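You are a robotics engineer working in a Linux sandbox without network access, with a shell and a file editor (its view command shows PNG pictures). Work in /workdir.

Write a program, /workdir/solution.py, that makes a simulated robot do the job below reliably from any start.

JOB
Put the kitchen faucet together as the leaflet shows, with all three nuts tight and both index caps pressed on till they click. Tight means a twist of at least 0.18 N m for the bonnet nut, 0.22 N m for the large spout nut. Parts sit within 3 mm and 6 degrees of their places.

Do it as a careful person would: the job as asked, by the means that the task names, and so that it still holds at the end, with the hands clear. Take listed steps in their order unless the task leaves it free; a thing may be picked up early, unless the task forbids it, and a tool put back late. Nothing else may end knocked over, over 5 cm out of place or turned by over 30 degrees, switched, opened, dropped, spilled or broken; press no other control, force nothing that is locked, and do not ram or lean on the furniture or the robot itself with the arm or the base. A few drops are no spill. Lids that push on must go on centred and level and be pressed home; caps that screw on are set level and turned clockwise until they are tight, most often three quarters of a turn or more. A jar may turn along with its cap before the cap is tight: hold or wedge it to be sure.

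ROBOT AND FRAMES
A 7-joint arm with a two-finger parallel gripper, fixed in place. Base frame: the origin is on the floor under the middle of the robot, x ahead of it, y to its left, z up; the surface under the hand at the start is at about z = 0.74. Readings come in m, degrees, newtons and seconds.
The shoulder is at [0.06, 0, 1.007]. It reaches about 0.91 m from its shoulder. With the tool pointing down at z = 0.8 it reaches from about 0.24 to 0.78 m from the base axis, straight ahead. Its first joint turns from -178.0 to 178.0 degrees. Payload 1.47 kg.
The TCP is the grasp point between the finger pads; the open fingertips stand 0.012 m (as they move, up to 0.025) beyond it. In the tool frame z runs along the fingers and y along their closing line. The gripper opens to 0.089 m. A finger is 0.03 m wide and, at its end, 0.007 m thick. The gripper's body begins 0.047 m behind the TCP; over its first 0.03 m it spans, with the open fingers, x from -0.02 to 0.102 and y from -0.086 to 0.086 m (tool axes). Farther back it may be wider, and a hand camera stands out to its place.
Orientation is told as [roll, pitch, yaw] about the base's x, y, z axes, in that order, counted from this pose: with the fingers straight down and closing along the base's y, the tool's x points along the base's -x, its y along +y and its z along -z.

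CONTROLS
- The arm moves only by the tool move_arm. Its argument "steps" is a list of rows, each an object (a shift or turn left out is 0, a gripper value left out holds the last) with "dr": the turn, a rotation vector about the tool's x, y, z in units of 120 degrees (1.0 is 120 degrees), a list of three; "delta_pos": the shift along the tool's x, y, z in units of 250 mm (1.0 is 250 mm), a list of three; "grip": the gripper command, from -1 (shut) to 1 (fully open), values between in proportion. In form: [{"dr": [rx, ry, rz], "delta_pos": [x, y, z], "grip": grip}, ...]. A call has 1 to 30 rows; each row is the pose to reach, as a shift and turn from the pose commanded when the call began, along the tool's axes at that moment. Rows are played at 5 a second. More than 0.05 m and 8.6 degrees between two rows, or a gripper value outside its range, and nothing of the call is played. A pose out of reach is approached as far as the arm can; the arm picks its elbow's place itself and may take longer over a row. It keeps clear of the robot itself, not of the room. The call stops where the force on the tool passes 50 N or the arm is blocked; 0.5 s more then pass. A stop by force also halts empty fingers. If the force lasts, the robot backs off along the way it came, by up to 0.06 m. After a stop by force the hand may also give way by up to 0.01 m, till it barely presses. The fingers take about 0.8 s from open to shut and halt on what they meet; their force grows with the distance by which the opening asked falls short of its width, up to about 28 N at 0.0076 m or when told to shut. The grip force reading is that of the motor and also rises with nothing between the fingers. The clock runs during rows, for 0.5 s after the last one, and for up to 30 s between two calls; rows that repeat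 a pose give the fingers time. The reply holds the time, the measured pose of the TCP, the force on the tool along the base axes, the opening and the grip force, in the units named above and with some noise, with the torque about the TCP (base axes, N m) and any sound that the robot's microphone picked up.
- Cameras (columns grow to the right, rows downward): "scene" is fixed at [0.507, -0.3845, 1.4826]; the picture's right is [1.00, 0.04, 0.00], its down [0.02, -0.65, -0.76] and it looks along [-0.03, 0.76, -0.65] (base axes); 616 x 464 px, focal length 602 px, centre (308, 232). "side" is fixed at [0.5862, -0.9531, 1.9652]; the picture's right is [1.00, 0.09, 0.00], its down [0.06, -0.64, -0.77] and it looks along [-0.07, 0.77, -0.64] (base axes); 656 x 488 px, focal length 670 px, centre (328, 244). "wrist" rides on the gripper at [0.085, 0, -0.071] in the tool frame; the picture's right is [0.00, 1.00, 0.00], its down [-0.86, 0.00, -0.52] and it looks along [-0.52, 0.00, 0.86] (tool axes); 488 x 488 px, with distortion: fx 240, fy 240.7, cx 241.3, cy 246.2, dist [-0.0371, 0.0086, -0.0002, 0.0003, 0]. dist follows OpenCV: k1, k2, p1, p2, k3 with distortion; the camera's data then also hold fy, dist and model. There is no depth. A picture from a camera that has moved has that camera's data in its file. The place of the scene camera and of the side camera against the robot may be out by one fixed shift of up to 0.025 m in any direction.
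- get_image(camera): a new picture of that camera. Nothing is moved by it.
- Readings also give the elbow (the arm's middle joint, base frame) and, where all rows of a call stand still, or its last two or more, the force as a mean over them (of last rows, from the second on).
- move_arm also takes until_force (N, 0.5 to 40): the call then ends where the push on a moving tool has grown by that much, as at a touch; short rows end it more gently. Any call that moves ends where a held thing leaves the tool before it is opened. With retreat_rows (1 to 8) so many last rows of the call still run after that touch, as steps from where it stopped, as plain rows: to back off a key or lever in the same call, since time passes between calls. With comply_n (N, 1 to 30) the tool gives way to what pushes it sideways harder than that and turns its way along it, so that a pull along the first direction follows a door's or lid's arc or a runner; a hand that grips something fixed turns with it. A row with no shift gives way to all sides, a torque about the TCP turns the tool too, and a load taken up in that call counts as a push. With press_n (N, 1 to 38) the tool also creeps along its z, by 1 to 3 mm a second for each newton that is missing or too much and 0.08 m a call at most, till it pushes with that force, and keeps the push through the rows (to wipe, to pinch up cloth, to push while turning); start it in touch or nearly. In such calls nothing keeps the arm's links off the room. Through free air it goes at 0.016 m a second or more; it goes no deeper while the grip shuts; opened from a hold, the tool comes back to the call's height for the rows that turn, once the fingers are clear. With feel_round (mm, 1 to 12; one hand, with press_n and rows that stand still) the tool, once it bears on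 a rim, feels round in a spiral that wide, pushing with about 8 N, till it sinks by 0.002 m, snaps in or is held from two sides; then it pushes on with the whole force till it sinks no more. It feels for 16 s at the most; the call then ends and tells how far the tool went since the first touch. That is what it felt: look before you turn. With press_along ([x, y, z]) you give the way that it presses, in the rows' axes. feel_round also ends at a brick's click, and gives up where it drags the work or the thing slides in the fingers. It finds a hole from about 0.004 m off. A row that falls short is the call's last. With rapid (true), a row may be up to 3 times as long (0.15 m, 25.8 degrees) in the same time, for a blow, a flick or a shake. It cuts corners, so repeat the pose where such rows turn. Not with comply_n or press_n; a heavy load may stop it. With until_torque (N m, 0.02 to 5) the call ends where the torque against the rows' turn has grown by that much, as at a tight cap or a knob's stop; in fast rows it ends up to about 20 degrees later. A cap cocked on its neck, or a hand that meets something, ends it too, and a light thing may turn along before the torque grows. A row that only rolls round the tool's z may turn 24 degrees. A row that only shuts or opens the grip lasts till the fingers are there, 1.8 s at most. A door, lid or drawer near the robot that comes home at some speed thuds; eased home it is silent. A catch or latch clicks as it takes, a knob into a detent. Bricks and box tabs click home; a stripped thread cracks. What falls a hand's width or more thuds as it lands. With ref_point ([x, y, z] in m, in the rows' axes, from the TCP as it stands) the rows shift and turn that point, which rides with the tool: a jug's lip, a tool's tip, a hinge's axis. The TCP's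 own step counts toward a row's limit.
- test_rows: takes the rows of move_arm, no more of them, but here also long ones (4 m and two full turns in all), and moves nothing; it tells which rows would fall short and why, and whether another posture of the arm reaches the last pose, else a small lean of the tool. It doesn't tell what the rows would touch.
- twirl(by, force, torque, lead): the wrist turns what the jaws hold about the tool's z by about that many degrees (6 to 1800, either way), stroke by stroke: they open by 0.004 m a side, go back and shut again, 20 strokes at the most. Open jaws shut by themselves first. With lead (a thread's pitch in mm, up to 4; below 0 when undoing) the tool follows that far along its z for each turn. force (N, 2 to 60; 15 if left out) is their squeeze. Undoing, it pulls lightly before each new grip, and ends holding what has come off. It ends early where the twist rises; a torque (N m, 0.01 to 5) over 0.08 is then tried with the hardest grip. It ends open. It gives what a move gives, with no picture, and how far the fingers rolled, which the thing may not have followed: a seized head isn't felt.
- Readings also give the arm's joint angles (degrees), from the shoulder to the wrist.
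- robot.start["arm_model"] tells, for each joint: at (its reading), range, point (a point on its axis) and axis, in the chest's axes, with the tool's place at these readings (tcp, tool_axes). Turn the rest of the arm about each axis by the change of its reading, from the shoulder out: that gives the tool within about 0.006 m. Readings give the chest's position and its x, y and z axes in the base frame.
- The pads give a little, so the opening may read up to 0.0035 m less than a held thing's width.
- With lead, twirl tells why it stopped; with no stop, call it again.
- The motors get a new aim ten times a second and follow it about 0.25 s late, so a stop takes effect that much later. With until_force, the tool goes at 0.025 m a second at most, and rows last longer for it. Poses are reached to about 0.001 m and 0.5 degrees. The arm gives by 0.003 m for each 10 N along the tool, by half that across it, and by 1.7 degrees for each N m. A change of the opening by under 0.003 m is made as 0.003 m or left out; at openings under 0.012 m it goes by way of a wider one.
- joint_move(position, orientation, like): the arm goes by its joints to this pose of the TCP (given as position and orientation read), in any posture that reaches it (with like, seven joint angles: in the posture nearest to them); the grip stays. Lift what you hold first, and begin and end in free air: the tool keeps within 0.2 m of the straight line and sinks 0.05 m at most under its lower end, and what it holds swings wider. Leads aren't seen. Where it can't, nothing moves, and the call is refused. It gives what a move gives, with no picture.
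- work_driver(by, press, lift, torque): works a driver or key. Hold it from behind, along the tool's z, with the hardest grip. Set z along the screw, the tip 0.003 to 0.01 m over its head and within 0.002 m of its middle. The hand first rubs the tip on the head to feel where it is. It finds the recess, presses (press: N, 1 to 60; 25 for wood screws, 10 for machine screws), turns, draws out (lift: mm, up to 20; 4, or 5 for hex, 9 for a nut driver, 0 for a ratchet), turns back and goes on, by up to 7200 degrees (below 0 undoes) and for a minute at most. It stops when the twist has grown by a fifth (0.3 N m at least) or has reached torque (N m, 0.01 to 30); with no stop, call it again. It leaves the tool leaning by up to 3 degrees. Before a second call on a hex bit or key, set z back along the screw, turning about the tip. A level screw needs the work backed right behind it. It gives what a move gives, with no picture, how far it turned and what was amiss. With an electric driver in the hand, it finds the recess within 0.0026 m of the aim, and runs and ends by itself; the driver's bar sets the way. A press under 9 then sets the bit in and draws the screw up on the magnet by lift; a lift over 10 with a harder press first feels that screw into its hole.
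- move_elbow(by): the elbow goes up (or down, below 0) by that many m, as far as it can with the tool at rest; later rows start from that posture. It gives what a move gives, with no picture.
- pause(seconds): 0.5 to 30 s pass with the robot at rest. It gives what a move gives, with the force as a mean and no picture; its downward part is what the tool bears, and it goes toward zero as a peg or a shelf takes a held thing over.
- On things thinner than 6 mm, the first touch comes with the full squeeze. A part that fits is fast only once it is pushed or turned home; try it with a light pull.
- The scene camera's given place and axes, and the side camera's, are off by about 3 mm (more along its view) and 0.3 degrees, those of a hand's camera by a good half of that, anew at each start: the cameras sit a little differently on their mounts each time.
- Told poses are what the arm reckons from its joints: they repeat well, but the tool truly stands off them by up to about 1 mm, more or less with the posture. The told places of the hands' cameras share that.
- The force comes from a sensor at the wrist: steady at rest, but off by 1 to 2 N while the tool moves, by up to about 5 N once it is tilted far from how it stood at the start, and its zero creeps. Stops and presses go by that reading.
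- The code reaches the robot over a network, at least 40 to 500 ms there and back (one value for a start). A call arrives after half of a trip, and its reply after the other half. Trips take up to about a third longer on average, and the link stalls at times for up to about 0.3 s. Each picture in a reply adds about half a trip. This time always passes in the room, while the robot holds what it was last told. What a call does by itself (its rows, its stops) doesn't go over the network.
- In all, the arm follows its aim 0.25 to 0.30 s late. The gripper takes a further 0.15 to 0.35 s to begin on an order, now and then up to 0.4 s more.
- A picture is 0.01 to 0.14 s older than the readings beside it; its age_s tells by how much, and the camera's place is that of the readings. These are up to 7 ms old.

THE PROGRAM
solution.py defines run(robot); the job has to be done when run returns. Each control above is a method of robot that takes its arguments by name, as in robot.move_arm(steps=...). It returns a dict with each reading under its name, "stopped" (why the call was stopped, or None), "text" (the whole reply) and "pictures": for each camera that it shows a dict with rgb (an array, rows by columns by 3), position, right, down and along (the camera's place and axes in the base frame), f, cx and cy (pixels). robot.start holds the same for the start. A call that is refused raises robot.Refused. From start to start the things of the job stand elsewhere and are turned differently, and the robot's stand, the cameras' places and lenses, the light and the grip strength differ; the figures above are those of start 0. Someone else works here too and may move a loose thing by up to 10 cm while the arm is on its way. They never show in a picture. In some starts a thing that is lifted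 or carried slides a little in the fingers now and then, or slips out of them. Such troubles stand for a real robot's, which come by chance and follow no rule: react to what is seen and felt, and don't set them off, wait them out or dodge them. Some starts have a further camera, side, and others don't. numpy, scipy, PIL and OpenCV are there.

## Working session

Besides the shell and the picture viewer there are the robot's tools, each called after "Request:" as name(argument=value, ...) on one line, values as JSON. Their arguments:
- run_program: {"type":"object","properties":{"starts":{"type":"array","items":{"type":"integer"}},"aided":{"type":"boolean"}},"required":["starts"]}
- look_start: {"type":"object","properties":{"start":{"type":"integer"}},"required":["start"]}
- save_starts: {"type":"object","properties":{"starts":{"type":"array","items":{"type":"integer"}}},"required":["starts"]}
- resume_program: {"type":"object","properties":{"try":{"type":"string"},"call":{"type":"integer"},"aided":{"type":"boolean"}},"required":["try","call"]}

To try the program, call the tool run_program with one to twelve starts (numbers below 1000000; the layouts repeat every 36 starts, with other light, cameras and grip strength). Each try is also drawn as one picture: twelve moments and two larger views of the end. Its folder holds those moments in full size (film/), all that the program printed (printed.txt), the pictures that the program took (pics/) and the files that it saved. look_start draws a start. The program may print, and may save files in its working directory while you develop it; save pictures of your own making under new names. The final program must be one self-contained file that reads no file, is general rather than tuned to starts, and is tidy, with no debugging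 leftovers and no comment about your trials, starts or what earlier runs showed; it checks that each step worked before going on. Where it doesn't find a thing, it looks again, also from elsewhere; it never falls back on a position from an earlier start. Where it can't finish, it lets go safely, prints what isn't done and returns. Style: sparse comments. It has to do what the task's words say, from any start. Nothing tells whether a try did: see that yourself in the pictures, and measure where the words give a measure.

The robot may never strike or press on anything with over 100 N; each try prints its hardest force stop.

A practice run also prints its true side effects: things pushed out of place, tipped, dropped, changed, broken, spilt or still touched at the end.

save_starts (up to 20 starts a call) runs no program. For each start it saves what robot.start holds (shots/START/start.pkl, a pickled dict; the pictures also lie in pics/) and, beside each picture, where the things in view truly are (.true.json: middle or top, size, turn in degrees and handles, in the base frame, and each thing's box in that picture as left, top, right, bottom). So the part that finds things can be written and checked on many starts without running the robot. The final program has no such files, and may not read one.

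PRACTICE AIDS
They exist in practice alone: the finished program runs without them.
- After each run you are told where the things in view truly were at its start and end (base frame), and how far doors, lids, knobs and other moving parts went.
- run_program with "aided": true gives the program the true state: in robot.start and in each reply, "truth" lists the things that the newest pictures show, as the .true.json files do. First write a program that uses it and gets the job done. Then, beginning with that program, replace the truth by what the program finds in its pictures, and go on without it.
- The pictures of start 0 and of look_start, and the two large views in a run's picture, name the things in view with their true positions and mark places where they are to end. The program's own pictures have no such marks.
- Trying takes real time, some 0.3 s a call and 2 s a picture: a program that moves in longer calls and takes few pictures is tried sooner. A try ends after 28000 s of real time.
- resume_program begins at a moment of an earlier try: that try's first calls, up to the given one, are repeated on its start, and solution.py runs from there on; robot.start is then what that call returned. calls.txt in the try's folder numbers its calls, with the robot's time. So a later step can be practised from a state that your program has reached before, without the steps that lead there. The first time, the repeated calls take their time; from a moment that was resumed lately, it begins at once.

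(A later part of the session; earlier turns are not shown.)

```bash
cd /workdir; cat src/b_shapes.py; cat ed.py; cat trace_dev.py
```

```text
# ---------------------------------------------------------------- shapes
# outline(eye) gives the edges seen from a point, as points and steps along them.

def line(a, b, spacing):
    a, b = np.array(a, float), np.array(b, float)
    n = int(np.linalg.norm(b - a) / spacing) + 1
    return np.c_[a + np.outer((np.arange(n) + 0.5) / n, b - a), np.tile((b - a) / n, (n, 1))]


def circle(radius, z):
    n = int(np.clip(radius * 2200, 14, 42))
    points = ring(radius, z, n)
    return np.c_[points, np.cross(UP, points) * 2 * np.pi / n]


class Turned:
    """A part built of layers (top, radius) about its z axis, with its middle at the origin."""

    def __init__(self, name, colour, layers, band, holes=(0, 0), hexagon=False, side_lean=90):
        self.name, self.colour, self.holes, self.hexagon, self.side_lean = name, colour, holes, hexagon, side_lean
        self.hue = colour if colour in ('red', 'blue') else 'metal'
        self.height = layers[-1][0]
        self.levels = np.array([0] + [top for top, _ in layers]) - self.height / 2
        self.radii = np.array([radius for _, radius in layers])
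        self.radius = self.radii.max() * (1.155 if hexagon else 1)
        self.band, self.band_level = band, self.levels[band:band + 2].mean() * (self.hue != 'metal')
        rims = [circle(r, z) for r, z in zip(holes, self.levels[[0, -1]]) if r]
        for k, radius in enumerate(self.radii):
            for z, beyond in ((self.levels[k], k - 1), (self.levels[k + 1], k + 1)):
                if hexagon and k == 0:
                    corners = ring(self.radius, z, 12)[1::2]
                    rims += [line(a, b, 0.004) for a, b in zip(corners, np.roll(corners, 1, 0))]
                elif not 0 <= beyond < len(layers) or self.radii[beyond] < radius - 0.0005:
                    rims.append(circle(radius, z))
        self.rims = np.concatenate(rims)

    def contains(self, points):
        layer = np.searchsorted(self.levels, points[..., 2])
        out = np.hypot(points[..., 0], points[..., 1])
        if self.hexagon:
            out = np.where(layer == 1, (points @ ring(1, 0, 6).T).max(-1), out)
        return out < np.r_[0, self.radii - 0.0002, 0][layer]

    def shown(self, points, eye):
        steps = np.array([1, 2, 4, 7, 11, 16, 22, 29, 37, 46])[:, None] * 0.001
        return ~self.contains(points[:, None] + unit(eye - points)[:, None] * steps).any(1)

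    def outline(self, eye):
        edges, away = [self.rims], np.hypot(*eye[:2])
        for k, radius in enumerate(self.radii):
            if self.hexagon and k == 0:
                feet = ring(self.radius, 0, 12)[1::2]
            elif away > radius:
                feet = spin(UP, heading(eye) + np.degrees(np.arccos(radius / away)) * np.array([1, -1]))[:, :, 0] * radius
            else:
                continue
            edges += [line(foot + UP * self.levels[k], foot + UP * self.levels[k + 1], 0.004) for foot in feet]
        edges = np.concatenate(edges)
        return edges[self.shown(edges[:, :3], eye)]

    def skin(self, eye, up):
        """Points that face the eye on the surfaces that bear the part's colour, but for metal that mirrors the table."""
        radius, (low, high) = self.radii[self.band], self.levels[self.band:self.band + 2]
        top = self.height / 2 if self.radii[-1] > 0.75 * radius else high
        sides = np.repeat(ring(1, 0, 6), 2, 0) if self.hexagon else ring(1, 0, 12)
        points = np.r_[ring(0.75 * radius, top, 12), ring(0.9 * radius, low, 12), sides * radius + UP * (low + high) / 2]
        normals = np.r_[ring(0, 1, 12), ring(0, -1, 12), sides]
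        rays = unit(eye - points)
        facing = (rays * normals).sum(1)
        mirrored = (2 * facing[:, None] * normals - rays) @ up
        points = points[(facing > 0.3) & (mirrored > (0.2 if self.colour == 'metal' else -2))]
        return points[self.shown(points, eye)]

    def solids(self, frame):
        middles, halves = (self.levels[1:] + self.levels[:-1]) / 2, np.diff(self.levels) / 2
        return [Solid(frame @ Frame(UP * z), r * self.radius / self.radii.max(), h)
                for z, r, h in zip(middles, self.radii, halves)]

    def balls(self):
        scale = self.radius / self.radii.max()
        return np.concatenate([np.c_[ring(r * scale - 0.002, z, 8), np.full(8, 0.003)]
                               for k, r in enumerate(self.radii) for z in self.levels[k:k + 2] + [0.002, -0.002]])

    def drop(self, R):
        """Height of the middle over the lowest point."""
        return -(self.rims[:, :3] @ R[2]).min()


class Block:
    """A box with its origin in the middle of its top."""

    def __init__(self, length, width, height, holes=()):
        self.half, self.holes = np.array([length, width, height]) / 2, holes

    def outline(self, eye):
        corners = np.array([[1, 1, 0], [-1, 1, 0], [-1, -1, 0], [1, -1, 0]]) * self.half
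        edges = [line(a, b, 0.007) for a, b in zip(corners, np.roll(corners, 1, 0))]
        return np.concatenate(edges + [circle(r, 0) + [x, y, 0, 0, 0, 0] for x, y, r in self.holes])

    def solids(self, frame):
        return [Solid(frame @ Frame(-UP * self.half[2]), *self.half)]


class Deck:
    """The faucet's base: origin on top of the middle port, x toward COLD, y toward the back."""
    ports = {'hot': (-0.1016, 0.0141, 0.010), 'middle': (0.0, 0.018, 0.0139), 'cold': (0.1016, 0.0141, 0.010)}
    height = 0.078

    def outline(self, eye):
        return np.concatenate([circle(r, 0) + [x, 0, 0, 0, 0, 0] for x, *radii in self.ports.values() for r in radii])

    def solids(self, frame):
        base = [Solid(frame @ Frame([0, 0, -0.0605]), 0.15, 0.045, 0.0175),
                Solid(frame @ Frame([0, 0, -0.037]), 0.13, 0.028, 0.009),
                Solid(frame @ Frame([0, 0, -0.076]), 0.172, 0.011, 0.003)]
        return base + [Solid(frame @ Frame([x, 0, -0.02]), r, 0.02) for x, r, _ in self.ports.values()]


class Base(Deck):
    """The ports with the edges of the plate and the block under them, which show from afar."""

    def outline(self, eye):
        plate = [line([-0.11, y, -0.034], [0.1, y, -0.034], 0.007) for y in (-0.027, 0.027)]
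        return np.concatenate([super().outline(eye), Block(0.3, 0.09, 0).outline(eye) - [0, 0, 0.045, 0, 0, 0]] + plate)


class Leaflet:
    """The leaning card: origin on the table in the middle of its lower edge."""
    half_width, length, slope = 0.21, 0.318, 57.0

    def outline(self, eye):
        top = spin([1, 0, 0], self.slope) @ [0, self.length, 0]
        side = np.array([self.half_width, 0, 0])
        return np.concatenate([line(-side, side, 0.012), line(top - side, top + side, 0.012),
                               line(side, top + side, 0.008), line(-side, top - side, 0.008)])

    def solids(self, frame):
        sheet = frame @ Frame([0, 0, 0], spin([1, 0, 0], self.slope))
        return [Solid(sheet @ Frame([0, self.length / 2, 0]), self.half_width, self.length / 2, 0.003),
                Solid(frame @ Frame([0, 0.095, 0]), self.half_width, 0.095, 0.002)]


class Spout:
    """The gooseneck: origin under its flange, z up the riser, nozzle toward -y."""
    name, tube, bend, riser, foot, flange = 'spout', 0.0099, 0.055, 0.1175, 0.034, 0.015

    def __init__(self):
        arc = np.linspace(0, np.pi, 85)[1:]
        self.spine = np.r_[np.outer(np.linspace(0.008, self.riser, 57), UP),
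                           np.c_[0 * arc, self.bend * (np.cos(arc) - 1), self.riser + self.bend * np.sin(arc)],
                           np.c_[np.zeros(16), np.full(16, -2 * self.bend), self.riser - 0.002 * np.arange(1, 17)]]

    def outline(self, eye):
        steps = np.gradient(self.spine, axis=0)
        out = unit(np.cross(steps, self.spine - eye)) * self.tube
        rim = circle(self.flange, 0.003)
        return np.r_[np.c_[self.spine + out, steps], np.c_[self.spine - out, steps], rim[rim[:, :2] @ eye[:2] > -0.0005]]

    def solids(self, frame):
        knots = self.spine[[0, 56, 72, 88, 100, 112, 128, 140, 156]]
        return [Solid(frame @ Frame((a + b) / 2, spin([1, 0, 0], np.degrees(np.arctan2(a[1] - b[1], b[2] - a[2])))),
                      self.tube + 0.002 * (a[2] > 0.1), np.linalg.norm(b - a) / 2 + 0.004) for a, b in zip(knots, knots[1:])]

    def balls(self):
        return np.r_[np.c_[self.spine[::8], np.full(20, 0.013)], [[0, 0, 0.004, 0.016], [0, 0, -0.025, 0.011]]]


CARTRIDGE = [(0.024, 0.0086), (0.036, 0.0127), (0.074, 0.0038)]
CAP = [(0.013, 0.0094), (0.014, 0.0082)]
HOT_CARTRIDGE = Turned('hot cartridge', 'red', CARTRIDGE, 1, side_lean=81)
COLD_CARTRIDGE = Turned('cold cartridge', 'blue', CARTRIDGE, 1, side_lean=81)
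BUSHING = Turned('bushing', 'white', [(0.022, 0.013), (0.032, 0.0169)], 1, (0.0102, 0.0102), side_lean=80)
BONNET_NUT = Turned('bonnet nut', 'metal', [(0.0215, 0.0185), (0.024, 0.0184)], 0, (0.0145, 0.0051), True)
LARGE_NUT = Turned('large nut', 'metal', [(0.0195, 0.0225), (0.022, 0.0223)], 0, (0.0185, 0.0112), True)
KNOB = Turned('knob', 'black', [(0.005, 0.018), (0.0215, 0.0225), (0.024, 0.0205)], 1, (0.0046, 0.0041))
HOT_CAP = Turned('hot cap', 'red', CAP, 0, (0.004, 0))
COLD_CAP = Turned('cold cap', 'blue', CAP, 0, (0.004, 0))
DECK, BASE, LEAFLET, SPOUT = Deck(), Base(), Leaflet(), Spout()
SPOUT_STAND = Block(0.07, 0.07, 0.038, [(0.028, 0.028, 0.003), (-0.028, -0.028, 0.003)])
RACK = Block(0.06, 0.12, 0.025, [(0, 0.03, 0.01), (0, -0.03, 0.01)])
def sub(f,a,b):
    f='src/'+f; s=open(f).read(); assert s.count(a)==1,(f,s.count(a),a); open(f,'w').write(s.replace(a,b))
def span(f,a,b,new):
    f='src/'+f; s=open(f).read(); assert s.count(a)==1,(f,s.count(a),a); i=s.index(a); j=s.index(b,i); open(f,'w').write(s[:i]+new+s[j:])
A,B,C,D,E,F,G,H='a_base.py b_shapes.py c_vision.py d_space.py e_arm.py f_bench.py g_plan.py h_job.py'.split()
# development wrapper: traces the job and stores its pictures
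import sys,pickle,time,traceback; sys.path.insert(0,'/workdir')
import core
from core import *
np.set_printoptions(suppress=True,linewidth=200,precision=4)
NAMES={'hot cartridge':HOT_CARTRIDGE,'cold cartridge':COLD_CARTRIDGE,'spout bushing':BUSHING,'bonnet nut':BONNET_NUT,'large spout nut':LARGE_NUT,'faucet knob':KNOB,'hot index cap':HOT_CAP,'cold index cap':COLD_CAP}
class Spy:
    def __init__(s,r): s.r=r; s.start=r.start; s.Refused=r.Refused; s.n=0; s.t=0; s.truth=r.start.get('truth'); s.log=open('log.txt','w'); s.job=None; s.drop=None; s.w=.089
    def __getattr__(s,name):
        f=getattr(s.r,name)
        def g(**k):
            if name=='move_arm' and s.drop is not None and s.job.held and 'press_n' not in k and 'grip' not in k['steps'][0]:
                rows=k['steps']
                if s.drop<len(rows):
                    rows=[dict(r) for r in rows+rows[-1:]*8]; i=s.drop; s.drop=None
                    rows[i]['grip']=min(2*(s.w+.008)/.089-1,1); rows[i+3]['grip']=-1; k['steps']=rows[:min(i+7,30)] if i+3<30 else rows[i-5:i+7]
                    print('DROP',s.job.held.shape.name,'#%d'%s.n,file=s.log,flush=True)
                    o=f(**k); s.n+=1; o=s.r.pause(seconds=.5); o['stopped']='the held thing left the tool'; f2=lambda **k:o
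                else: s.drop-=len(rows); f2=f
            else: f2=f
            o=f2(**k); s.n+=1; s.w=o.get('width',s.w)
            if o.get('truth'): s.truth=o['truth']
            if 'time' in o: s.t=o['time']
            if 'position' in o:
                print(s.n,name,len(k.get('steps',[])),{a:b for a,b in k.items() if a not in('steps','press_along','like','position','orientation')},'t%.1f'%s.t,np.array(o['position']),np.array(o['orientation']),'F',np.array(o['force']),'T',np.array(o['ft_torque']),'w',o['width'],o['stopped'],[l for l in o['text'].splitlines() if l.startswith(('heard','felt','out of','fell'))],file=s.log,flush=True)
            else: print(s.n,name,k,file=s.log,flush=True)
            return o
        return g
LAST=[None]; READ=[]; LOW={}
_ag=core.agreement
def _agr(*a,**k):
    r=_ag(*a,**k); LAST[0]=float(r[0]); return r
core.agreement=_agr
_rd=core.Bench.reading
def _rdg(s,*a,**k):
    r=_rd(s,*a,**k); READ.append(r.score); return r
core.Bench.reading=_rdg
def low(k,v):
    if v is not None: LOW[k]=round(min(LOW.get(k,9),float(v)),2)
def make(robot,Base=Job):
    spy=Spy(robot); shots=[]; stack=[]
    class J(Base):
        def view(s):
            pic=s.arm.picture(); v=View(pic,s.arm.tool,s.arm.width); v.correct(s.mount)
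            shots.append(dict(pic=pic,p=s.arm.tool.p,R=s.arm.tool.R,w=s.arm.width,tag='/'.join(stack),truth=spy.truth,n=spy.n,aim=getattr(s,'aim',None),mount=(s.mount.p,s.mount.R),
                held=s.held and s.held.shape.name,in_hand=s.held and (s.in_hand.p,s.in_hand.R),deck=s.bench and (s.bench.deck.p,s.bench.deck.R)))
            return v
        def inspect(s,guess,shapes):
            s.aim=point=guess.spot; r=Base.inspect(s,guess,shapes)
            T=[t for t in spy.truth or [] if t['name'] in NAMES and np.linalg.norm(point-t['centre'])<.035]; low('insp.28',r and r.score)
            print('      seen',r and (r.shape.name,round(lean(r.frame.axis)),round(heading(r.frame.axis)),round(r.score,2)),(s.bench.deck.into(point)*1e3+[0,0,78]).round(),'TRUE',[(t['name'],t['tilt'],r and round(1e3*np.linalg.norm(r.frame.p-t['centre']),1)) for t in T],file=spy.log); return r
        def take(s,part,*a):
            print('      take',part.shape.name,round(lean(part.frame.axis)),'tilt',round(s.arm.pose[4]),np.array(a),file=spy.log); return Base.take(s,part,*a)
        def still_there(s,part):
            LAST[0]=None; Base.still_there(s,part); low('still.22',LAST[0])
        def see_spout(s,part):
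            Base.see_spout(s,part); low('spout.36',LAST[0])
        def find_deck(s):
            r=Base.find_deck(s); low('base.47',LAST[0]); return r
        def spot_again(s,part):
            READ.clear(); Base.spot_again(s,part); low('again.18',READ[0] if READ else None)
        def feel_height(s):
            r=Base.feel_height(s); print('height %.1f -> %.4f'%(r*1e3,s.bench.deck.p[2]+r)); return r
        def load_has_slid(s):
            stack.append('look_at_load'); old=s.in_hand; r=Base.load_has_slid(s); stack.pop()
            if r: print('SLID',s.held.shape.name,'#%d'%spy.n,((s.in_hand.p-old.p)*1e3).round(1),round(upright_tilt(s.in_hand)-upright_tilt(old),1))
            return r
    def wrapm(name):
        f=getattr(J,name)
        def g(s,*a,**k):
            d=[x.shape.name if isinstance(x,Part) else getattr(x,'name',x) for x in a if isinstance(x,(Part,str,Turned,Spout))]
            stack.append(name); print('  '*len(stack)+'>',name,*d,'#%d t%.0f'%(spy.n,spy.t),file=spy.log,flush=True)
            try: return f(s,*a,**k)
            except Failed as e:
                if not hasattr(e,'said'): e.said=1; print('  '*len(stack)+'!',name,e,file=spy.log,flush=True); e.args=('%s [#%d %s]'%(e,spy.n,name),)
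                raise
            except Exception as e:
                if not hasattr(e,'said'): e.said=1; print('EXC',name,'#%d'%spy.n,traceback.format_exc()[-600:])
                raise
            finally: stack.pop()
        setattr(J,name,g)
    for n,f in vars(Base).items():
        if callable(f) and not isinstance(f,staticmethod) and n in TRACED: wrapm(n)
    job=J(spy); spy.job=job; return job,spy,shots
TRACED='inspect fetch leave take_spout leave_spout free_hand still_there see_spout pull_tight study_table survey pick insert sink press_home tighten set_down fit_spout recover assemble spot_again release find_deck clear_ways right_spout final_check look_at_load'.split()
def go(robot,main=lambda job:job.run()):
    LOW.clear(); job,spy,shots=make(robot); t=time.process_time()
    try: main(job)
    except Failed as e: print('Stopped:',e,[(s.name,p) for s,p in job.todo][:2])
    except Exception: traceback.print_exc(file=sys.stdout)
    print('calls',spy.n,'time',round(spy.t),'cpu',round(time.process_time()-t),'pics',len(shots),LOW)
    pickle.dump(shots,open('shots.pkl','wb'))

def drops(job):
    """drop every part somewhere on its way, then photograph the result"""
    spy=job.robot; rng=np.random.default_rng(int(abs(spy.start['pictures']['scene']['position'][0])*1e6)); job.study_table(); B=job.bench
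    for shape,port in STEPS[:-1]:
        L=[p for p in B.parts if p.shape is shape and p.loose and p.frame]
        if not L: continue
        part=L[0]
        try:
            g=job.plan.grasp(part,port)
            if not g or g.gap<.005: B.parts.remove(part); continue
            n=np.linalg.norm((part.frame.p-B.port(port))[:2])/.02
            spy.drop=int(rng.uniform(1,8+n)); job.pick(part,port); f=FITS[shape]
            seat=job.plan.port_pose(part,job.in_hand,port)[0]; job.travel(moved(seat,UP*(f.entry-f.seat+.015)))
            spy.drop=0; job.arm.glide(job.arm.tool); job.check_hold()
        except Failed as e:
            if 'slipped' not in str(e): print('skip',e)
            else: print('dropped',shape.name,'at',(B.deck.into(job.arm.tool.p)*1e3).round())
        spy.drop=None; B.parts.remove(part); job.withdraw(.14)
    job.open_to(OPEN); spy.mark='drops'
    job.overview(B.deck)
    for x,sw,t in((-.08,0,10),(.08,0,10),(-.06,-80,20),(.06,80,20),(0,0,45)): job.look(B.deck.out([x,0,-.03]),.24,sw,t)
    T=[t for t in spy.truth if t['name'] in NAMES]
    for t in T:
        print(t['name'],(B.deck.into(t['centre'])*1e3+[0,0,78]).round(),t['tilt'])
        if t['centre'][2]>.7 and (t['tilt']>45 or rng.uniform()<.5) and 'cart' not in t['name']: job.look(np.array(t['centre']),.17,rng.uniform(-60,60),10)

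def nuts(job):
    """place and release the large nut many times"""
    rng=np.random.default_rng(1); job.study_table(); B=job.bench; arm=job.arm
    job.assemble(BUSHING,'middle')
    part=[p for p in B.parts if p.shape is LARGE_NUT][0]; f=FITS[LARGE_NUT]; travel=f.entry-f.seat
    job.pick(part,'middle'); seat=job.hover(lambda:job.plan.port_pose(part,job.in_hand,'middle')[0],travel+.015); out=[]
    for k in range(30):
        off=np.r_[rng.normal(0,.0005,2),0]
        job.sink(seat.shifted(off),travel,f.push); z0=arm.tool.p[2]-seat.p[2]
        if k%2: arm.press(8,8,comply_n=1.5)
        if arm.force[2]>3: arm.press(1,8,comply_n=1)
        p=arm.tool.p; F=arm.force; arm.grip(arm.width+.016); d=(arm.tool.p-p)*1e3
        print('AB'[k%2],'z %.1f %.1f'%(z0*1e3,(p[2]-seat.p[2])*1e3),'F',F,'d',d.round(1),arm.stopped or '')
        arm.glide(seat); arm.glide(seat); arm.grip(0); c=B.port('middle')
        for j in range(4):
            arm.turn(c,-20)
            arm.glide(arm.tool.shifted(UP*(travel+.01)),until_force=8)
            if not arm.stopped: break
        else: print('cannot lift',arm.force); arm.grip(.06); break
        if j: print('   needed',j+1)
        arm.glide(seat.shifted(UP*(travel+.015)))

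def dropjob(job):
    """the whole job, with most parts let go once somewhere on the way"""
    spy=job.robot; rng=np.random.default_rng(int(abs(spy.start['pictures']['scene']['position'][0])*1e6)); job.study_table(); job.persist(job.clear_ways,4); B=job.bench; lost=set()
    for shape,port in STEPS[:-1]:
        if (port,'base') in lost and shape in(KNOB,HOT_CAP,COLD_CAP): continue
        L=[p for p in B.parts if p.shape is shape and p.loose]
        n=min([np.linalg.norm((p.frame.p-B.port(port))[:2]) for p in L]+[.4])/.02
        spy.drop=int(rng.uniform(2,9+n)) if rng.uniform()<(.5 if shape.hexagon else .8) else None; t0=spy.n; print('--',shape.name,port,spy.drop,end=': ')
        act=lambda:job.assemble(shape,port)
        ok=job.persist(act,5); spy.drop=None; print('ok' if ok else 'FAILED',spy.n-t0)
        if not ok:
            job.persist(job.free_hand,1); B.parts=[p for p in B.parts if p.frame or p is B.spout]
            if shape in(HOT_CARTRIDGE,COLD_CARTRIDGE,KNOB) : lost.add((port,'base'))
    job.leave()

def regrasp(job):
    """drop each part in the early carry and only bring it upright into the hand again"""
    spy=job.robot; rng=np.random.default_rng(int(abs(spy.start['pictures']['scene']['position'][0])*1e6)); job.study_table(); job.persist(job.clear_ways,4); B=job.bench
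    def insert(port):
        part=job.held; f=FITS[part.shape]
        if left[0]:
            left[0]-=1; seat=job.plan.port_pose(part,job.in_hand,port)[0]; goal=moved(seat,UP*(f.entry-f.seat+.015))
            n=len(between(job.arm.pose,goal,.02,7)); spy.drop=int(rng.uniform(0,max(n-2,1))); job.travel(goal); spy.drop=None
        job.set_down(); part.port='away'
    job.insert=insert
    for shape,port in STEPS[:-1]:
        left=[1]; t0=spy.n; print('--',shape.name,end=': ')
        ok=job.persist(lambda:job.fetch(shape,port),2 if not any(p.shape is shape for p in B.parts) else 5); spy.drop=None; print('ok' if ok else 'FAILED',spy.n-t0)
        if not ok: job.persist(job.free_hand,1); B.parts=[p for p in B.parts if p.frame or p is B.spout]
        for p in B.parts:
            if p.port=='away': p.port=None
            elif p.port: B.parts.remove(p)
    job.leave()

def bush(job):
    """insert the bushing many times with different strategies"""
    spy=job.robot; rng=np.random.default_rng(int(abs(spy.start['pictures']['scene']['position'][0])*1e6)); job.study_table(); B=job.bench; arm=job.arm
    part=[p for p in B.parts if p.shape is BUSHING][0]; f=FITS[BUSHING]; travel=f.entry-f.seat
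    job.pick(part,'middle'); seat=job.hover(lambda:job.plan.port_pose(part,job.in_hand,'middle')[0],travel+.015); foot0=B.port('middle')
    def st(): return '(%.1f %.1f z%.1f F%.0f,%.0f,%.0f)'%(*((arm.tool.p-seat.p)@seat.R[:,:2]*1e3),(arm.tool.p[2]-seat.p[2])*1e3,*(arm.force@seat.R*[1,1,-1]))
    def rows(frames,**o):
        arm.play(frames,**o)
    for k in range(24):
        a=rng.uniform(0,6.28); off=np.r_[np.cos(a),np.sin(a),0]*rng.uniform(.001,.0026); S=seat.shifted(off); foot=foot0+off; up=S.shifted(UP*travel); out=[]
        kind='ACD'[k%3]
        side=S.R[:,1] if kind!='B' else unit(S.R[:,0]*[1,1,0]); ax=np.cross(UP,side); th=11
        if kind=='C':
            arm.glide(up.shifted(UP*.004)); arm.glide(up.shifted(-UP*.003),.001,until_force=1.5); out.append(st())
            arm.press(3,feel_round=3); out.append(st()+str(bool(arm.stopped)))
        else:
            sl=up.turned(spin(ax,th),foot)
            arm.glide(sl.shifted(-.003*side+UP*.007)); arm.glide(sl.shifted(-.003*side-UP*.001),.001,until_force=1.5); out.append(st())
            if kind=='D':
                d=unit(side*.6-UP); arm.note(spy.move_arm(steps=[{}]*12,press_n=4,press_along=(d@arm.tool.R).tolist(),comply_n=1)); out.append(st())
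            else:
                arm.glide(arm.tool.shifted(.006*side),.0005,until_force=2,comply_n=1); out.append(st())
            t0=arm.tool; edge=foot+.013*side
            d=unit(side*.3-UP)
            rows([t0.turned(spin(ax,-th*j/11),edge) for j in list(range(1,12))+[11]*3],press_n=4,press_along=(d@arm.tool.R).tolist(),comply_n=1); out.append(st())
        arm.press(8,15,comply_n=1.5); out.append(st())
        ok=arm.tool.p[2]-seat.p[2]<.002; job.view(); T=[t for t in spy.truth if 'bushing' in t['name']]
        print(kind,(off@seat.R[:,:2]*1e3).round(1),'ok' if ok else 'MISS',*([] if ok else out),T and T[0]['tilt'],'w%.1f'%(arm.width*1e3))
        if not ok:
            arm.glide(arm.tool.shifted(UP*.01),comply_n=1.5); job.load_has_slid()
            try: job.sink(job.hover(lambda:job.plan.port_pose(part,job.in_hand,'middle')[0],travel+.015),travel,f.push)
            except Failed as e: print(e); break
        arm.ease(); arm.grip(arm.width+.012); arm.glide(seat); arm.glide(seat); arm.grip(0); job.in_hand=gripped(arm.tool,job.plan.seated(BUSHING,'middle').frame)
        arm.glide(arm.tool.shifted(UP*(travel+.01)),.005,comply_n=1)
        if arm.width<.02:
            arm.grip(.046); arm.glide(seat); arm.glide(seat); arm.grip(0); arm.glide(arm.tool.shifted(UP*(travel+.01)),.005,comply_n=1)
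        if arm.width<.02: print('lost'); break

def spouts(job):
    """insert the spout many times"""
    spy=job.robot; rng=np.random.default_rng(int(abs(spy.start['pictures']['scene']['position'][0])*1e6)); job.study_table(); B=job.bench; arm=job.arm
    for sh in (BUSHING,LARGE_NUT): job.persist(lambda:job.assemble(sh,'middle'),4)
    spout,seated=B.spout,Frame(B.port('middle')+UP*SPOUT_SEAT,B.deck.R)
    job.see_spout(spout); job.take_spout(spout,seated)
    for k in range(16):
        arm.glide(arm.tool.shifted(UP*(SPOUT.foot+.012)),.005,comply_n=1); job.check_hold(); job.load_has_slid()
        a=rng.uniform(0,6.28); off=np.r_[np.cos(a),np.sin(a),0]*rng.uniform(.0005,.002)
        seat=job.hover(lambda:pose_near(seated@job.in_hand.inverse()),SPOUT.foot+.02); n=spy.n; t=spy.t
        T=[x for x in spy.truth if 'goose' in x['name']]
        try: job.sink(seat.shifted(off),SPOUT.foot,12,k%2==0); r='ok'
        except Failed as e: r=str(e)
        print('LH'[k%2],(off@seat.R[:,:2]*1e3).round(1),r,spy.n-n,round(spy.t-t),((arm.tool.p-seat.p)*1e3).round(1),'tilt',T and T[0]['tilt'])
        if r!='ok': break
        arm.press(16,12,comply_n=1.5); job.release(.03); spout.port,spout.frame='middle',seated@Frame([0,0,0],spin([1,0,0],2.5))
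        arm.glide(arm.tool.shifted(-.075*arm.tool.axis)); job.see_spout(spout); job.take_spout(spout,seated)

def spoutslide(job):
    """take the spout too high, as if it had slid, and insert it"""
    spy=job.robot; rng=np.random.default_rng(int(abs(spy.start['pictures']['scene']['position'][0])*1e6)); job.study_table(); B=job.bench; arm=job.arm
    for sh in (BUSHING,LARGE_NUT): job.persist(lambda:job.assemble(sh,'middle'),4)
    spout,seated=B.spout,Frame(B.port('middle')+UP*SPOUT_SEAT,B.deck.R)
    for k,slide in enumerate((0,8,16,24,32,12,0,20,28,36)):
        job.see_spout(spout); print('   sits',((spout.frame.p-seated.p)*1e3).round(1),round(wrap(spout.frame.yaw-seated.yaw),1),end=' ')
        job.take_spout(spout,seated); w=arm.width
        if slide: arm.grip(w+.006); arm.glide(arm.tool.shifted(spout.frame.axis*slide*.001),.004,until_force=5); arm.grip(0)
        spout.port=None; print('slide',slide,'w%.1f'%(arm.width*1e3),end=' ')
        arm.glide(arm.tool.shifted(spout.frame.axis*(SPOUT.foot+.012)),.005,comply_n=1); job.check_hold(); job.load_has_slid(); n=spy.n
        job.leave_spout(seated,'middle'); print('calls',spy.n-n)
    job.fit_spout()
```

View /workdir/tmp/a.png

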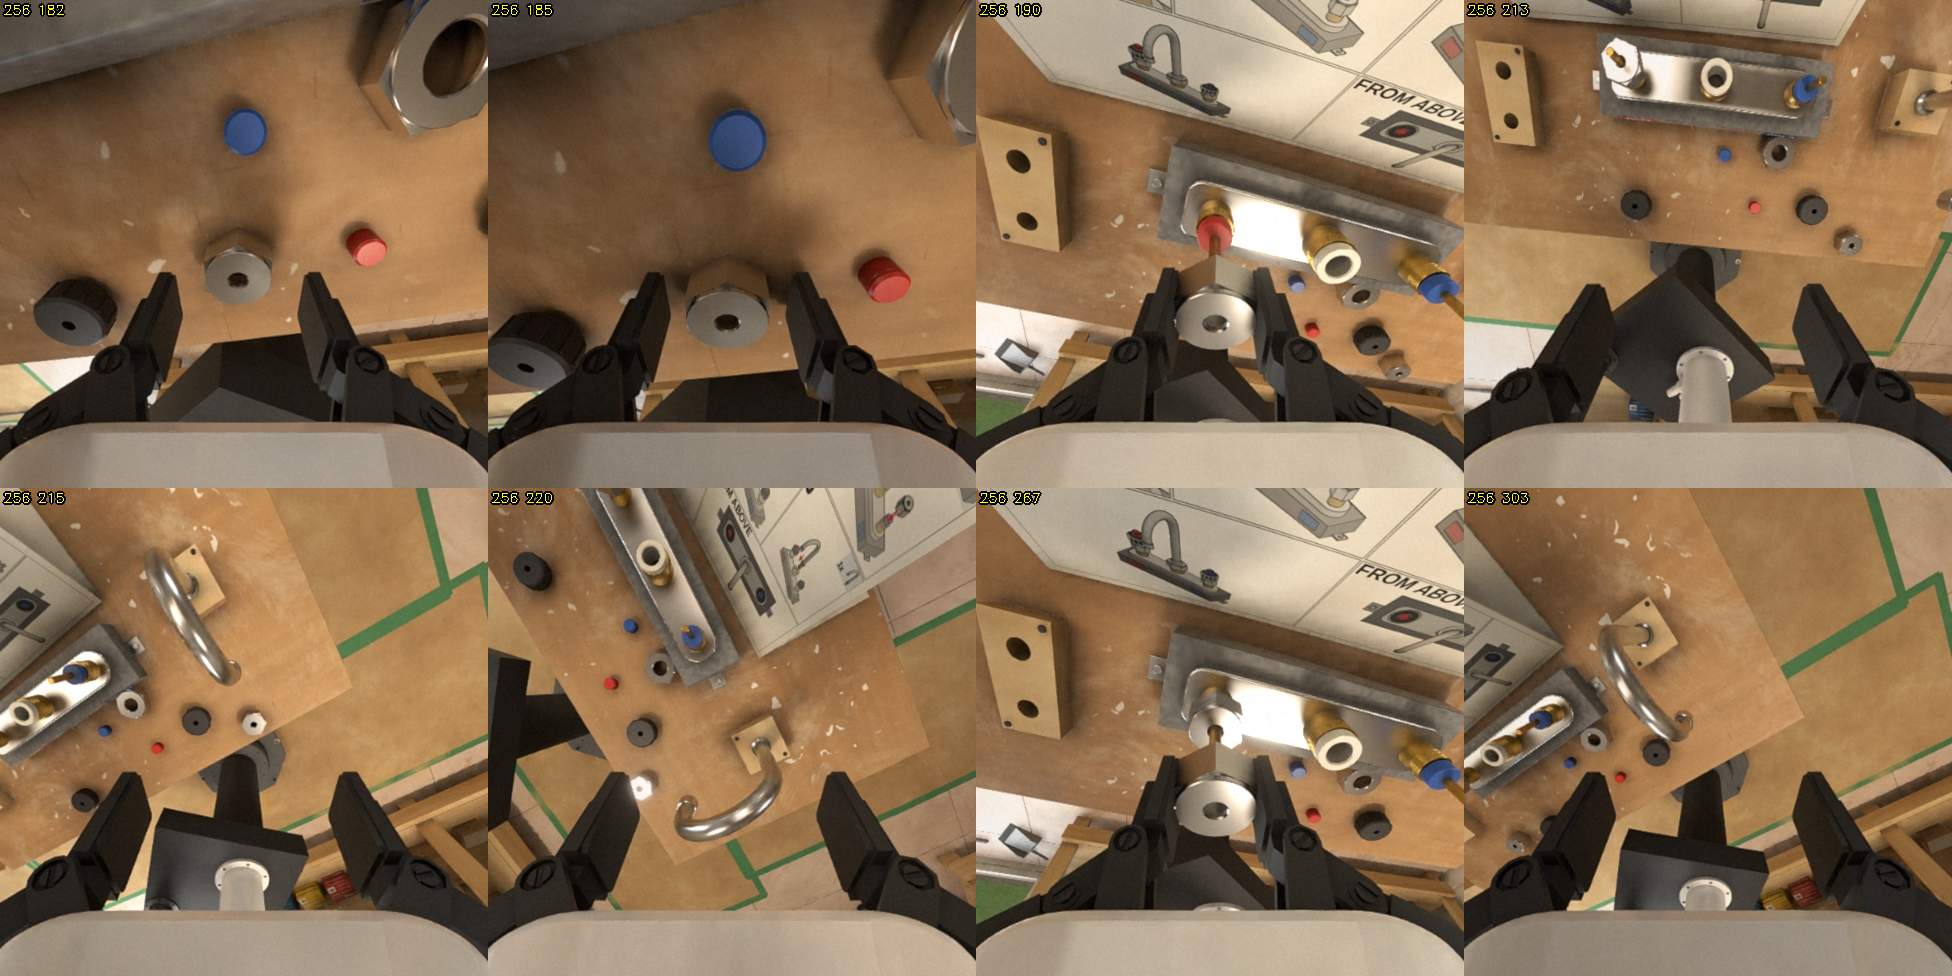

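```bash
cd /workdir; cat src/c_vision.py; cat runs/036_start256/printed.txt; cat runs/036_start263/printed.txt
```

```text
# ---------------------------------------------------------------- pictures

class View:
    def __init__(self, picture, tool=None, width=OPEN):
        self.told = Frame(picture['position'], Rotation.from_matrix(
            np.c_[picture['right'], picture['down'], picture['along']]).as_matrix())
        self.camera = self.told
        self.focal = np.array([picture['f'], picture.get('fy', picture['f'])])
        self.centre = np.array([picture['cx'], picture['cy']])
        self.lens = picture.get('dist', np.zeros(5))
        self.image = cv2.GaussianBlur(picture['rgb'].astype('f4'), (0, 0), 0.7)
        self.slope = np.stack([cv2.Sobel(self.image, -1, 1, 0), cv2.Sobel(self.image, -1, 0, 1)], -1) / 8
        self.clear = np.zeros(self.image.shape[:2], np.uint8)
        self.clear[4:-4, 4:-4] = 1
        if tool is not None:
            self.hide_hand(tool, width)

    def hide_hand(self, tool, width):
        self.clear[404:] = 0
        sections = [(0.0155, 0.008, 0), (0.0155, 0.014, 0.016), (0.019, 0.028, 0.045), (0.019, 0.048, 0.08)]
        for side in (1, -1):
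            corners = np.array([[x * half, side * (width / 2 + y), tip_reach(width) - back]
                                for half, thick, back in sections for x in (1, -1) for y in (-0.0008, thick)])
            self.hide(tool.out(corners))

    def hide(self, points):
        points = points[self.camera.into(points)[:, 2] > 0.01]
        if len(points) > 2:
            cv2.fillConvexPoly(self.clear, cv2.convexHull(self.pixels(points).clip(-3000, 3000).astype('i4')), 0)

    def correct(self, mount):
        self.camera = self.told @ mount

    def pixels(self, points):
        q = self.camera.into(points)
        depth = np.maximum(q[..., 2], 1e-3)
        x, y = q[..., 0] / depth, q[..., 1] / depth
        r = np.minimum(x * x + y * y, 3.0)
        k1, k2, p1, p2, k3 = self.lens
        gain = 1 + r * (k1 + r * (k2 + r * k3))
        return np.stack([x * gain + 2 * p1 * x * y + p2 * (r + 2 * x * x),
                         y * gain + p1 * (r + 2 * y * y) + 2 * p2 * x * y], -1) * self.focal + self.centre

    def at(self, layer, pixels):
        columns = np.rint(pixels[..., 0]).clip(0, layer.shape[1] - 1).astype(int)
        rows = np.rint(pixels[..., 1]).clip(0, layer.shape[0] - 1).astype(int)
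        return layer[rows, columns]

    def sees(self, points):
        return self.at(self.clear, self.pixels(points)) > 0

    def edges(self, shape, frame):
        """The shape's visible edge points: own coordinates, pixels, normals and lengths in the picture."""
        edges = shape.outline(frame.into(self.camera.p))
        edges = edges[self.sees(frame.out(edges[:, :3]))]
        pixels = self.pixels(frame.out(edges[:, :3]))
        steps = (self.pixels(frame.out(edges[:, :3] + edges[:, 3:] / 10)) - pixels) * 10
        lengths = np.linalg.norm(steps, axis=1) + 1e-9
        return edges[:, :3], pixels, steps[:, ::-1] * [1, -1] / lengths[:, None], lengths

    def edginess(self, pixels, normals):
        slope = self.at(self.slope, pixels)
        across = slope[..., 0] * normals[:, :1] + slope[..., 1] * normals[:, 1:]
        along = slope[..., 1] * normals[:, :1] - slope[..., 0] * normals[:, 1:]
        return np.tanh(np.maximum(np.linalg.norm(across, axis=-1) - np.linalg.norm(along, axis=-1), 0) / 15)

    def snap(self, pixels, normals, reach):
        """Where the nearest strong edge crosses each normal, and how much to trust it."""
        offsets = np.arange(-reach - 0.5, reach + 0.6, 0.25)
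        grid = (pixels[:, None] + normals[:, None] * offsets[:, None]).astype('f4')
        profile = cv2.remap(self.image, grid[..., 0], grid[..., 1], cv2.INTER_LINEAR)
        change, offsets = np.linalg.norm(profile[:, 4:] - profile[:, :-4], axis=2), offsets[2:-2]
        best = (np.sqrt(change) * np.exp(-0.3 * (offsets / reach) ** 2)).argmax(1)
        peak = change[np.arange(len(best)), best]
        mass = np.maximum(change - 0.7 * peak[:, None], 0) * (np.abs(offsets - offsets[best, None]) < 1.3)
        found = pixels + normals * ((mass @ offsets) / (mass.sum(1) + 1e-9))[:, None]
        return found, np.clip((peak - 5) / 20, 0, 1)


def nudged(frame, step):
    return Frame(frame.p + step[:3], Rotation.from_rotvec(step[3:]).as_matrix() @ frame.R)


def edge_misfit(shape, frame, views, reach):
    """Matches the outline to the pictures; the result gives the misses for any nearby frame."""
    matches = []
    for view in views:
        points, pixels, normals, lengths = view.edges(shape, frame)
        if len(points):
            found, trust = view.snap(pixels, normals, reach)
            matches.append((view, points, found, normals * (trust * np.sqrt(np.minimum(lengths / 2, 1)))[:, None]))
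    return lambda trial: np.concatenate([[]] + [((view.pixels(trial.out(points)) - found) * normals).sum(1)
                                                for view, points, found, normals in matches])


def refine(shape, frame, views, freedom, reaches=(3, 2, 1.5)):
    """Fits the outline; freedom holds the shifts and turns allowed, each row of its likely size."""
    freedom, total = np.array(freedom), np.zeros(len(freedom))
    start = frame
    for reach in reaches:
        misfit = edge_misfit(shape, frame, views, reach)
        misses = misfit(frame)
        slopes = np.array([misfit(nudged(frame, row / 100)) - misses for row in freedom]).T * 100
        step = np.zeros(len(freedom))
        for _ in range(4):
            weights = 1 / (1 + ((misses + slopes @ step) / (0.3 * reach)) ** 2)
            normal = slopes.T @ (slopes * weights[:, None]) + np.eye(len(freedom))
            step = -np.linalg.solve(normal, slopes.T @ (misses * weights) + total)
        total += step
        frame = nudged(start, total @ freedom)
    return frame


def agreement(shape, frame, views, shifts=np.zeros((1, 3))):
    """The share of the outline that lies on edges in the pictures, for each shift of the shape."""
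    found, whole = np.zeros(len(shifts)), 1e-9
    for view in views:
        points, pixels, normals, lengths = view.edges(shape, frame)
        if len(points) > 8:
            middle = frame.out(points.mean(0))
            moves = view.pixels(middle + shifts) - view.pixels(middle)
            found += view.edginess(pixels + moves[:, None], normals) @ lengths
            whole += lengths.sum()
    return found / whole


def support(shape, frame, views):
    """The length of the edges in the pictures that the outline meets exactly, none counted twice."""
    total = 0.0
    for view in views:
        _, pixels, normals, lengths = view.edges(shape, frame)
        if len(pixels):
            found = view.snap(pixels, normals, 3)[0]
            met = lengths * np.exp(-((found - pixels) ** 2).sum(1) / 0.8)
            crowding = np.exp(-((found[:, None] - found) ** 2).sum(2) / 2.25) @ met / 2.66
            total += view.edginess(found, normals) @ (met / np.maximum(crowding, 1))
    return total


def hollowness(shape, frame, views):
    """Above 0 if a blind hole in a part's lower end shows as a dark spot, below 0 if it should and doesn't."""
    total = 0.0
    for view in views:
        facing = unit(frame.p - view.camera.p) @ frame.axis
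        hole, rim = (frame.out(ring(share * shape.holes[0], -shape.height / 2, 12)) for share in (0.4, 1.6))
        if facing > 0.25 and view.sees(hole).all():
            inner, outer = (np.median(view.at(view.image, view.pixels(points)).sum(1)) + 1 for points in (hole, rim))
            total += facing * np.clip((0.82 - inner / outer) / 0.15, -1, 1)
    return total if shape.holes[0] and not shape.holes[1] else 0.0


def grid(half, step):
    ticks = np.arange(-half, half + step / 2, step)
    return np.array([(x, y, 0) for y in ticks for x in ticks])


def search(shape, frames, views, half, step):
    """The best of the frames, each slid about on the level."""
    shifts = grid(half, step)
    scores = np.array([agreement(shape, frame, views, shifts) for frame in frames])
    k, j = np.unravel_index(scores.argmax(), scores.shape)
    return frames[k].shifted(shifts[j])


def freedoms(x=0.0, y=0.0, z=0.0, roll=0.0, pitch=0.0, yaw=0.0):
    sizes = np.r_[x, y, z, np.radians([roll, pitch, yaw])]
    return np.diag(sizes)[sizes > 0]


def slid_part(shape, frame, views, tool, pads):
    """The frame of a held part if it has slid or swung away from the one given, else None."""
    trials = [frame.turned(spin(tool.R[:, 1], swing), pads).shifted(-UP * slide)
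              for swing in range(-15, 16, 3) for slide in np.arange(0, 0.016, 0.001)]
    best = max(trials, key=lambda trial: agreement(shape, trial, views)[0])
    play = np.c_[tool.R.T[:2] * 0.0007, np.zeros((2, 3))]
    before, after = (agreement(shape, refine(shape, trial, views, play, (2, 1.5)), views)[0] for trial in (frame, best))
    return best if after > before + 0.2 else None


def slid_spout(frame, views, tool, pads):
    """The same for the spout, which slides along its riser; its bend is so near the camera that each trial is refined."""
    pivot, riser = tool.R[:, 1], frame.axis
    play = [np.r_[riser * 0.004, 0, 0, 0], np.r_[np.cross(pivot, frame.p - pads), pivot] * 0.02, np.r_[0, 0, 0, riser * 0.05],
            np.r_[np.cross(pivot, riser) * 0.001, 0, 0, 0]]
    fits = [refine(SPOUT, frame.shifted(-riser * slide), views, play, (16, 10, 5, 3, 2)) for slide in np.arange(0, 0.041, 0.008)]
    scores = [agreement(SPOUT, fit, views)[0] - 0.05 * k ** 0.5 for k, fit in enumerate(fits)]
    slide = (frame.p - fits[np.argmax(scores)].p) @ riser
    return frame.shifted(-riser * slide) if max(scores) > 0.42 and slide > 0.006 else None


def brass_triples(view, level):
    """Likely places of three brass ports in a row on a grey base, the best first."""
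    log = np.log(cv2.GaussianBlur(view.image, (0, 0), 0.7) + 8)
    redness, yellowness = log[..., 0] - log[..., 1], log[..., 1] - log[..., 2]
    step = 0.004
    ticks = np.arange(-1, 1, step)
    x, y = np.meshgrid(ticks, ticks)

    def from_above(layer, z):
        pixels = view.pixels(np.stack([x, y, np.full_like(x, z)], -1)).astype('f4')
        return cv2.GaussianBlur(cv2.remap(layer, pixels[..., 0], pixels[..., 1], cv2.INTER_LINEAR), (0, 0), 1.5)

    def sample(layer, points):
        return map_coordinates(layer, np.moveaxis((points[..., ::-1] + 1) / step, -1, 0), order=1)

    brass = from_above(np.clip(yellowness - 2 * np.maximum(redness - 0.3, 0), 0, 1.2), level - 0.015)
    brass -= cv2.GaussianBlur(brass, (0, 0), 7)
    grey = from_above(np.clip(0.6 - np.hypot(redness, yellowness), 0, 1), level - 0.038)
    yaws = np.arange(0, 180, 2)
    along = spin(UP, yaws)[:, None, :2, 0]
    triples = []
    for row, column in np.argwhere((brass == maximum_filter(brass, 7)) & (brass > 0.08)):
        middle = ticks[[column, row]]
        scores = (sample(brass, middle + along * np.c_[[x for x, _, _ in DECK.ports.values()]]).min(1)
                  * sample(grey, middle + along * np.c_[[-0.06, -0.045, 0.045, 0.06]]).mean(1))
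        triples.append((scores.max(), Frame(np.r_[middle, level], spin(UP, yaws[scores.argmax()]))))
    return sorted(triples, key=lambda triple: -triple[0])


def calibrate(deck, views, mount, height_doubt=0.01):
    """Fits the ports and the hand camera's seat on its mount together."""
    sizes = np.r_[0.02, 0.02, height_doubt, 0.1, [0.002] * 3, [0.004] * 3]
    start, step = deck, np.r_[np.zeros(4), mount.p, Rotation.from_matrix(mount.R).as_rotvec()] / sizes

    def apply(step):
        change = step * sizes
        seat = nudged(Frame(np.zeros(3)), change[4:])
        for view in views:
            view.correct(seat)
        return nudged(start, np.r_[change[:3], 0, 0, change[3]]), seat

    for reach in (5, 4, 3, 2, 1.5, 1.5):
        misfit = edge_misfit(DECK, apply(step)[0], views, reach)
        step = least_squares(lambda s: np.r_[misfit(apply(s)[0]), s / 2], step, loss='soft_l1',
                             f_scale=0.25 * reach, max_nfev=8).x
    return apply(step)
Trouble: the bushing is not under the fingers.
Trouble: the bonnet nut slipped out of the fingers.
Trouble: the bonnet nut did not go into its place.
Trouble: the bonnet nut did not go into its place.
Trouble: the bonnet nut did not go into its place.
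Trouble: the bonnet nut did not go into its place.
Trouble: the bonnet nut did not go into its place.
Trouble: the bonnet nut did not go into its place.
Trouble: the bonnet nut did not go into its place.
Trouble: the bonnet nut did not go into its place.
Not done: bonnet nut (hot), bonnet nut (cold), large nut (middle), knob (hot), knob (cold), hot cap (hot), cold cap (cold), spout (middle)
Trouble: the cold cap is not home.
Trouble: the cold cap is not home.
Trouble: the cold cap is not home.
Trouble: the cold cap is not home.
Trouble: the cold cap is not home.
Trouble: the cold cap is not home.
Trouble: the cold cap is not home.
Trouble: the cold cap is not home.
Trouble: the cold cap is not home.
Not done: cold cap (cold), spout (middle)
```

```bash
cd /workdir; grep -H "SLID" runs/0[2-3]*/printed.txt | sed 's/runs\///; s/printed.txt://' | head -70; cat t78.py; cat t79.py
```

```text
020_start21/SLID knob #579 [-0.1  0.   4. ] 3.0
020_start27/SLID bonnet nut #310 [0. 0. 5.] 0.0
020_start77/SLID bonnet nut #280 [ 0.1 -0.   5. ] -3.0
024_start102/SLID bonnet nut #272 [-0. -0.  5.] -0.0
024_start104/SLID knob #615 [0.1 0.  7. ] -3.0
024_start104/SLID spout #700 [-12.3   0.1   2.1] 3.0
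024_start112/SLID spout #721 [-2.6 -0.   1.6] 0.0
024_start116/SLID spout #700 [-3.5  0.   2. ] 0.0
028_start203/SLID spout #851 [-19.6  -0.   -3.4] 9.0
028_start203/SLID spout #896 [-6.2  0.  -1.4] 3.0
028_start205/SLID spout #714 [-19.2  -0.    0.9] 6.0
028_start206/SLID spout #691 [-20.3   0.7   1.2] 6.0
028_start208/SLID spout #749 [-2.6  0.1  1.5] 0.0
029_start208/SLID bushing #78 [-2.1  0.   1. ] 6.0
031_start203/SLID spout #222 [ 6.7  0.  11.1] -9.0
031_start205/SLID spout #354 [-5.9  0.6  3.6] 0.0
031_start205/SLID spout #539 [-4.3  0.2  2.5] 0.0
031_start206/SLID spout #284 [-10.5   0.7   1. ] 3.0
031_start206/SLID spout #306 [-11.5   0.7   1.4] 3.0
031_start207/SLID spout #220 [-10.4   0.5   1.2] 3.0
031_start207/SLID spout #294 [ 6.9  0.1 15.9] -12.0
032_start203/   sits [-0.6 -0.5 -1. ] 2.2 slide 8 w19.5 SLID spout #249 [-8.   0.   4.6] 0.0
032_start203/   sits [-0.4 -0.4 -1.3] 2.3 slide 16 w20.7 SLID spout #274 [-12.9   0.    7.4] 0.0
032_start203/   sits [-0.3 -0.6 -1.3] 4.5 slide 24 w23.8 SLID spout #299 [-15.8   0.    9.1] 0.0
032_start206/   sits [-0.8 -0.2 -1.5] 3.2 slide 8 w19.6 SLID spout #244 [-5.9  0.   3.4] 0.0
032_start206/   sits [-0.4 -0.5 -0.8] 6.2 slide 16 w20.7 SLID spout #272 [-13.9   0.    8.1] 0.0
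032_start206/   sits [ 0.2 -0.8 -2. ] 1.2 slide 24 w23.2 SLID spout #299 [-15.9   0.    9.2] 0.0
032_start206/   sits [-0.4 -0.5 -1.2] 2.6 slide 32 w25.3 SLID spout #335 [-18.2   0.   10.4] 0.0
032_start207/   sits [-0.5 -0.8 -1.7] 1.5 slide 8 w19.6 SLID spout #240 [-7.3  0.   4.2] 0.0
032_start207/   sits [-0.5 -0.6 -2.1] 2.2 slide 16 w20.4 SLID spout #267 [-11.3   0.    6.5] 0.0
032_start207/   sits [-0.3 -0.8 -1.6] 3.6 slide 24 w23.7 SLID spout #293 [-14.1   0.    8. ] 0.0
032_start207/   sits [ 0.2 -1.  -2.5] 5.4 slide 32 w25.2 SLID spout #330 [-18.1   0.   10.5] 0.0
033_start217/SLID knob #591 [-0.3  0.   3.3] -3.0
033_start218/SLID large nut #434 [-0.  0.  5.] 0.0
034_start227/SLID bonnet nut #325 [-0.  0.  7.] 0.0
034_start230/SLID spout #715 [-10.9   0.    6.3] 0.0
035_start239/SLID bonnet nut #130 [ 0. -0.  3.] 0.0
035_start246/SLID spout #684 [-5.2  0.   3. ] 0.0
035_start251/SLID spout #768 [-5.3  0.   3.1] 0.0
037_start256/SLID bonnet nut #371 [-0.2  0.   5. ] 3.0
import glob,re,numpy as np,pickle
from dev import *
for d in sorted(glob.glob('runs/0*_start*')):
    try: L=open(d+'/log.txt').read().splitlines()
    except: continue
    if any(l.startswith('DROP') for l in L) or int(d[5:8])<15: continue
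    ev=[i for i,l in enumerate(L) if 'slipped out' in l and '!' in l]
    if not ev: continue
    S=pickle.load(open(d+'/shots.pkl','rb')); dk=[c['deck'] for c in S if c.get('deck')]
    if not dk: continue
    deck=Frame(*dk[-1])
    for i in ev:
        rows=[l for l in L[:i] if re.match(r'\d+ (move_arm|pause)',l)]
        k=max(j for j,l in enumerate(rows) if float(re.search(r' w ([\d.]+)',l)[1])>0.007 and 'left the tool' not in l)
        r=rows[k+1]; p=np.array(re.search(r't[\d.]+ \[([^\]]+)\]',r)[1].split(),float); n=int(r.split()[0])
        name=re.search(r'the (.*) slipped',L[i])[1]
        later=[c for c in S if c['n']>n+2][:7]
        key={'large nut':'large spout nut','knob':'faucet knob','bushing':'spout bushing','hot cap':'hot index cap','cold cap':'cold index cap'}.get(name,name)
        T={}
        for c in later:
            for t in c['truth'] or []:
                if t['name']==key: T[tuple(np.round(t['centre'],2))]=((deck.into(t['centre'])*1e3+[0,0,78]).round().astype(int).tolist(),round(t['tilt']))
        print(d[5:],name,L[i].split()[1],'#',n,'tcp',(deck.into(p)*1e3+[0,0,78]).round().astype(int),'->',[v for v in T.values() if not(abs(v[0][1])<3 and v[0][2]>70)],flush=True)
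    del S
import glob,re,numpy as np,collections
D=collections.defaultdict(list)
for d in sorted(glob.glob('runs/028_*')+glob.glob('runs/03[3-9]_*')+glob.glob('runs/04*')):
    L=open(d+'/log.txt').read().splitlines()
    for i,l in enumerate(L):
        m=re.search(r'> press_home (.*) #',l)
        if not m: continue
        rows=[]
        for r in L[i+1:]:
            if not r[0].isdigit(): break
            rows.append(r)
        z=lambda r:float(re.search(r't[\d.]+ \[([^\]]+)\]',r)[1].split()[2])
        P=[r for r in rows if 'press_n' in r and "'press_n': 1," not in r]
        if not P: continue
        F=int(re.search(r"press_n': (\d+)",P[-1])[1])
        D[m[1].split()[-1]].append((round((z(P[-1])-z(rows[-1])+.035)*1e3,1),F,len(P),d[5:]))
for k,v in D.items():
    v.sort(); print(k,len(v),'med',v[len(v)//2][0],v[:3],v[-3:],collections.Counter(x[1] for x in v))
```

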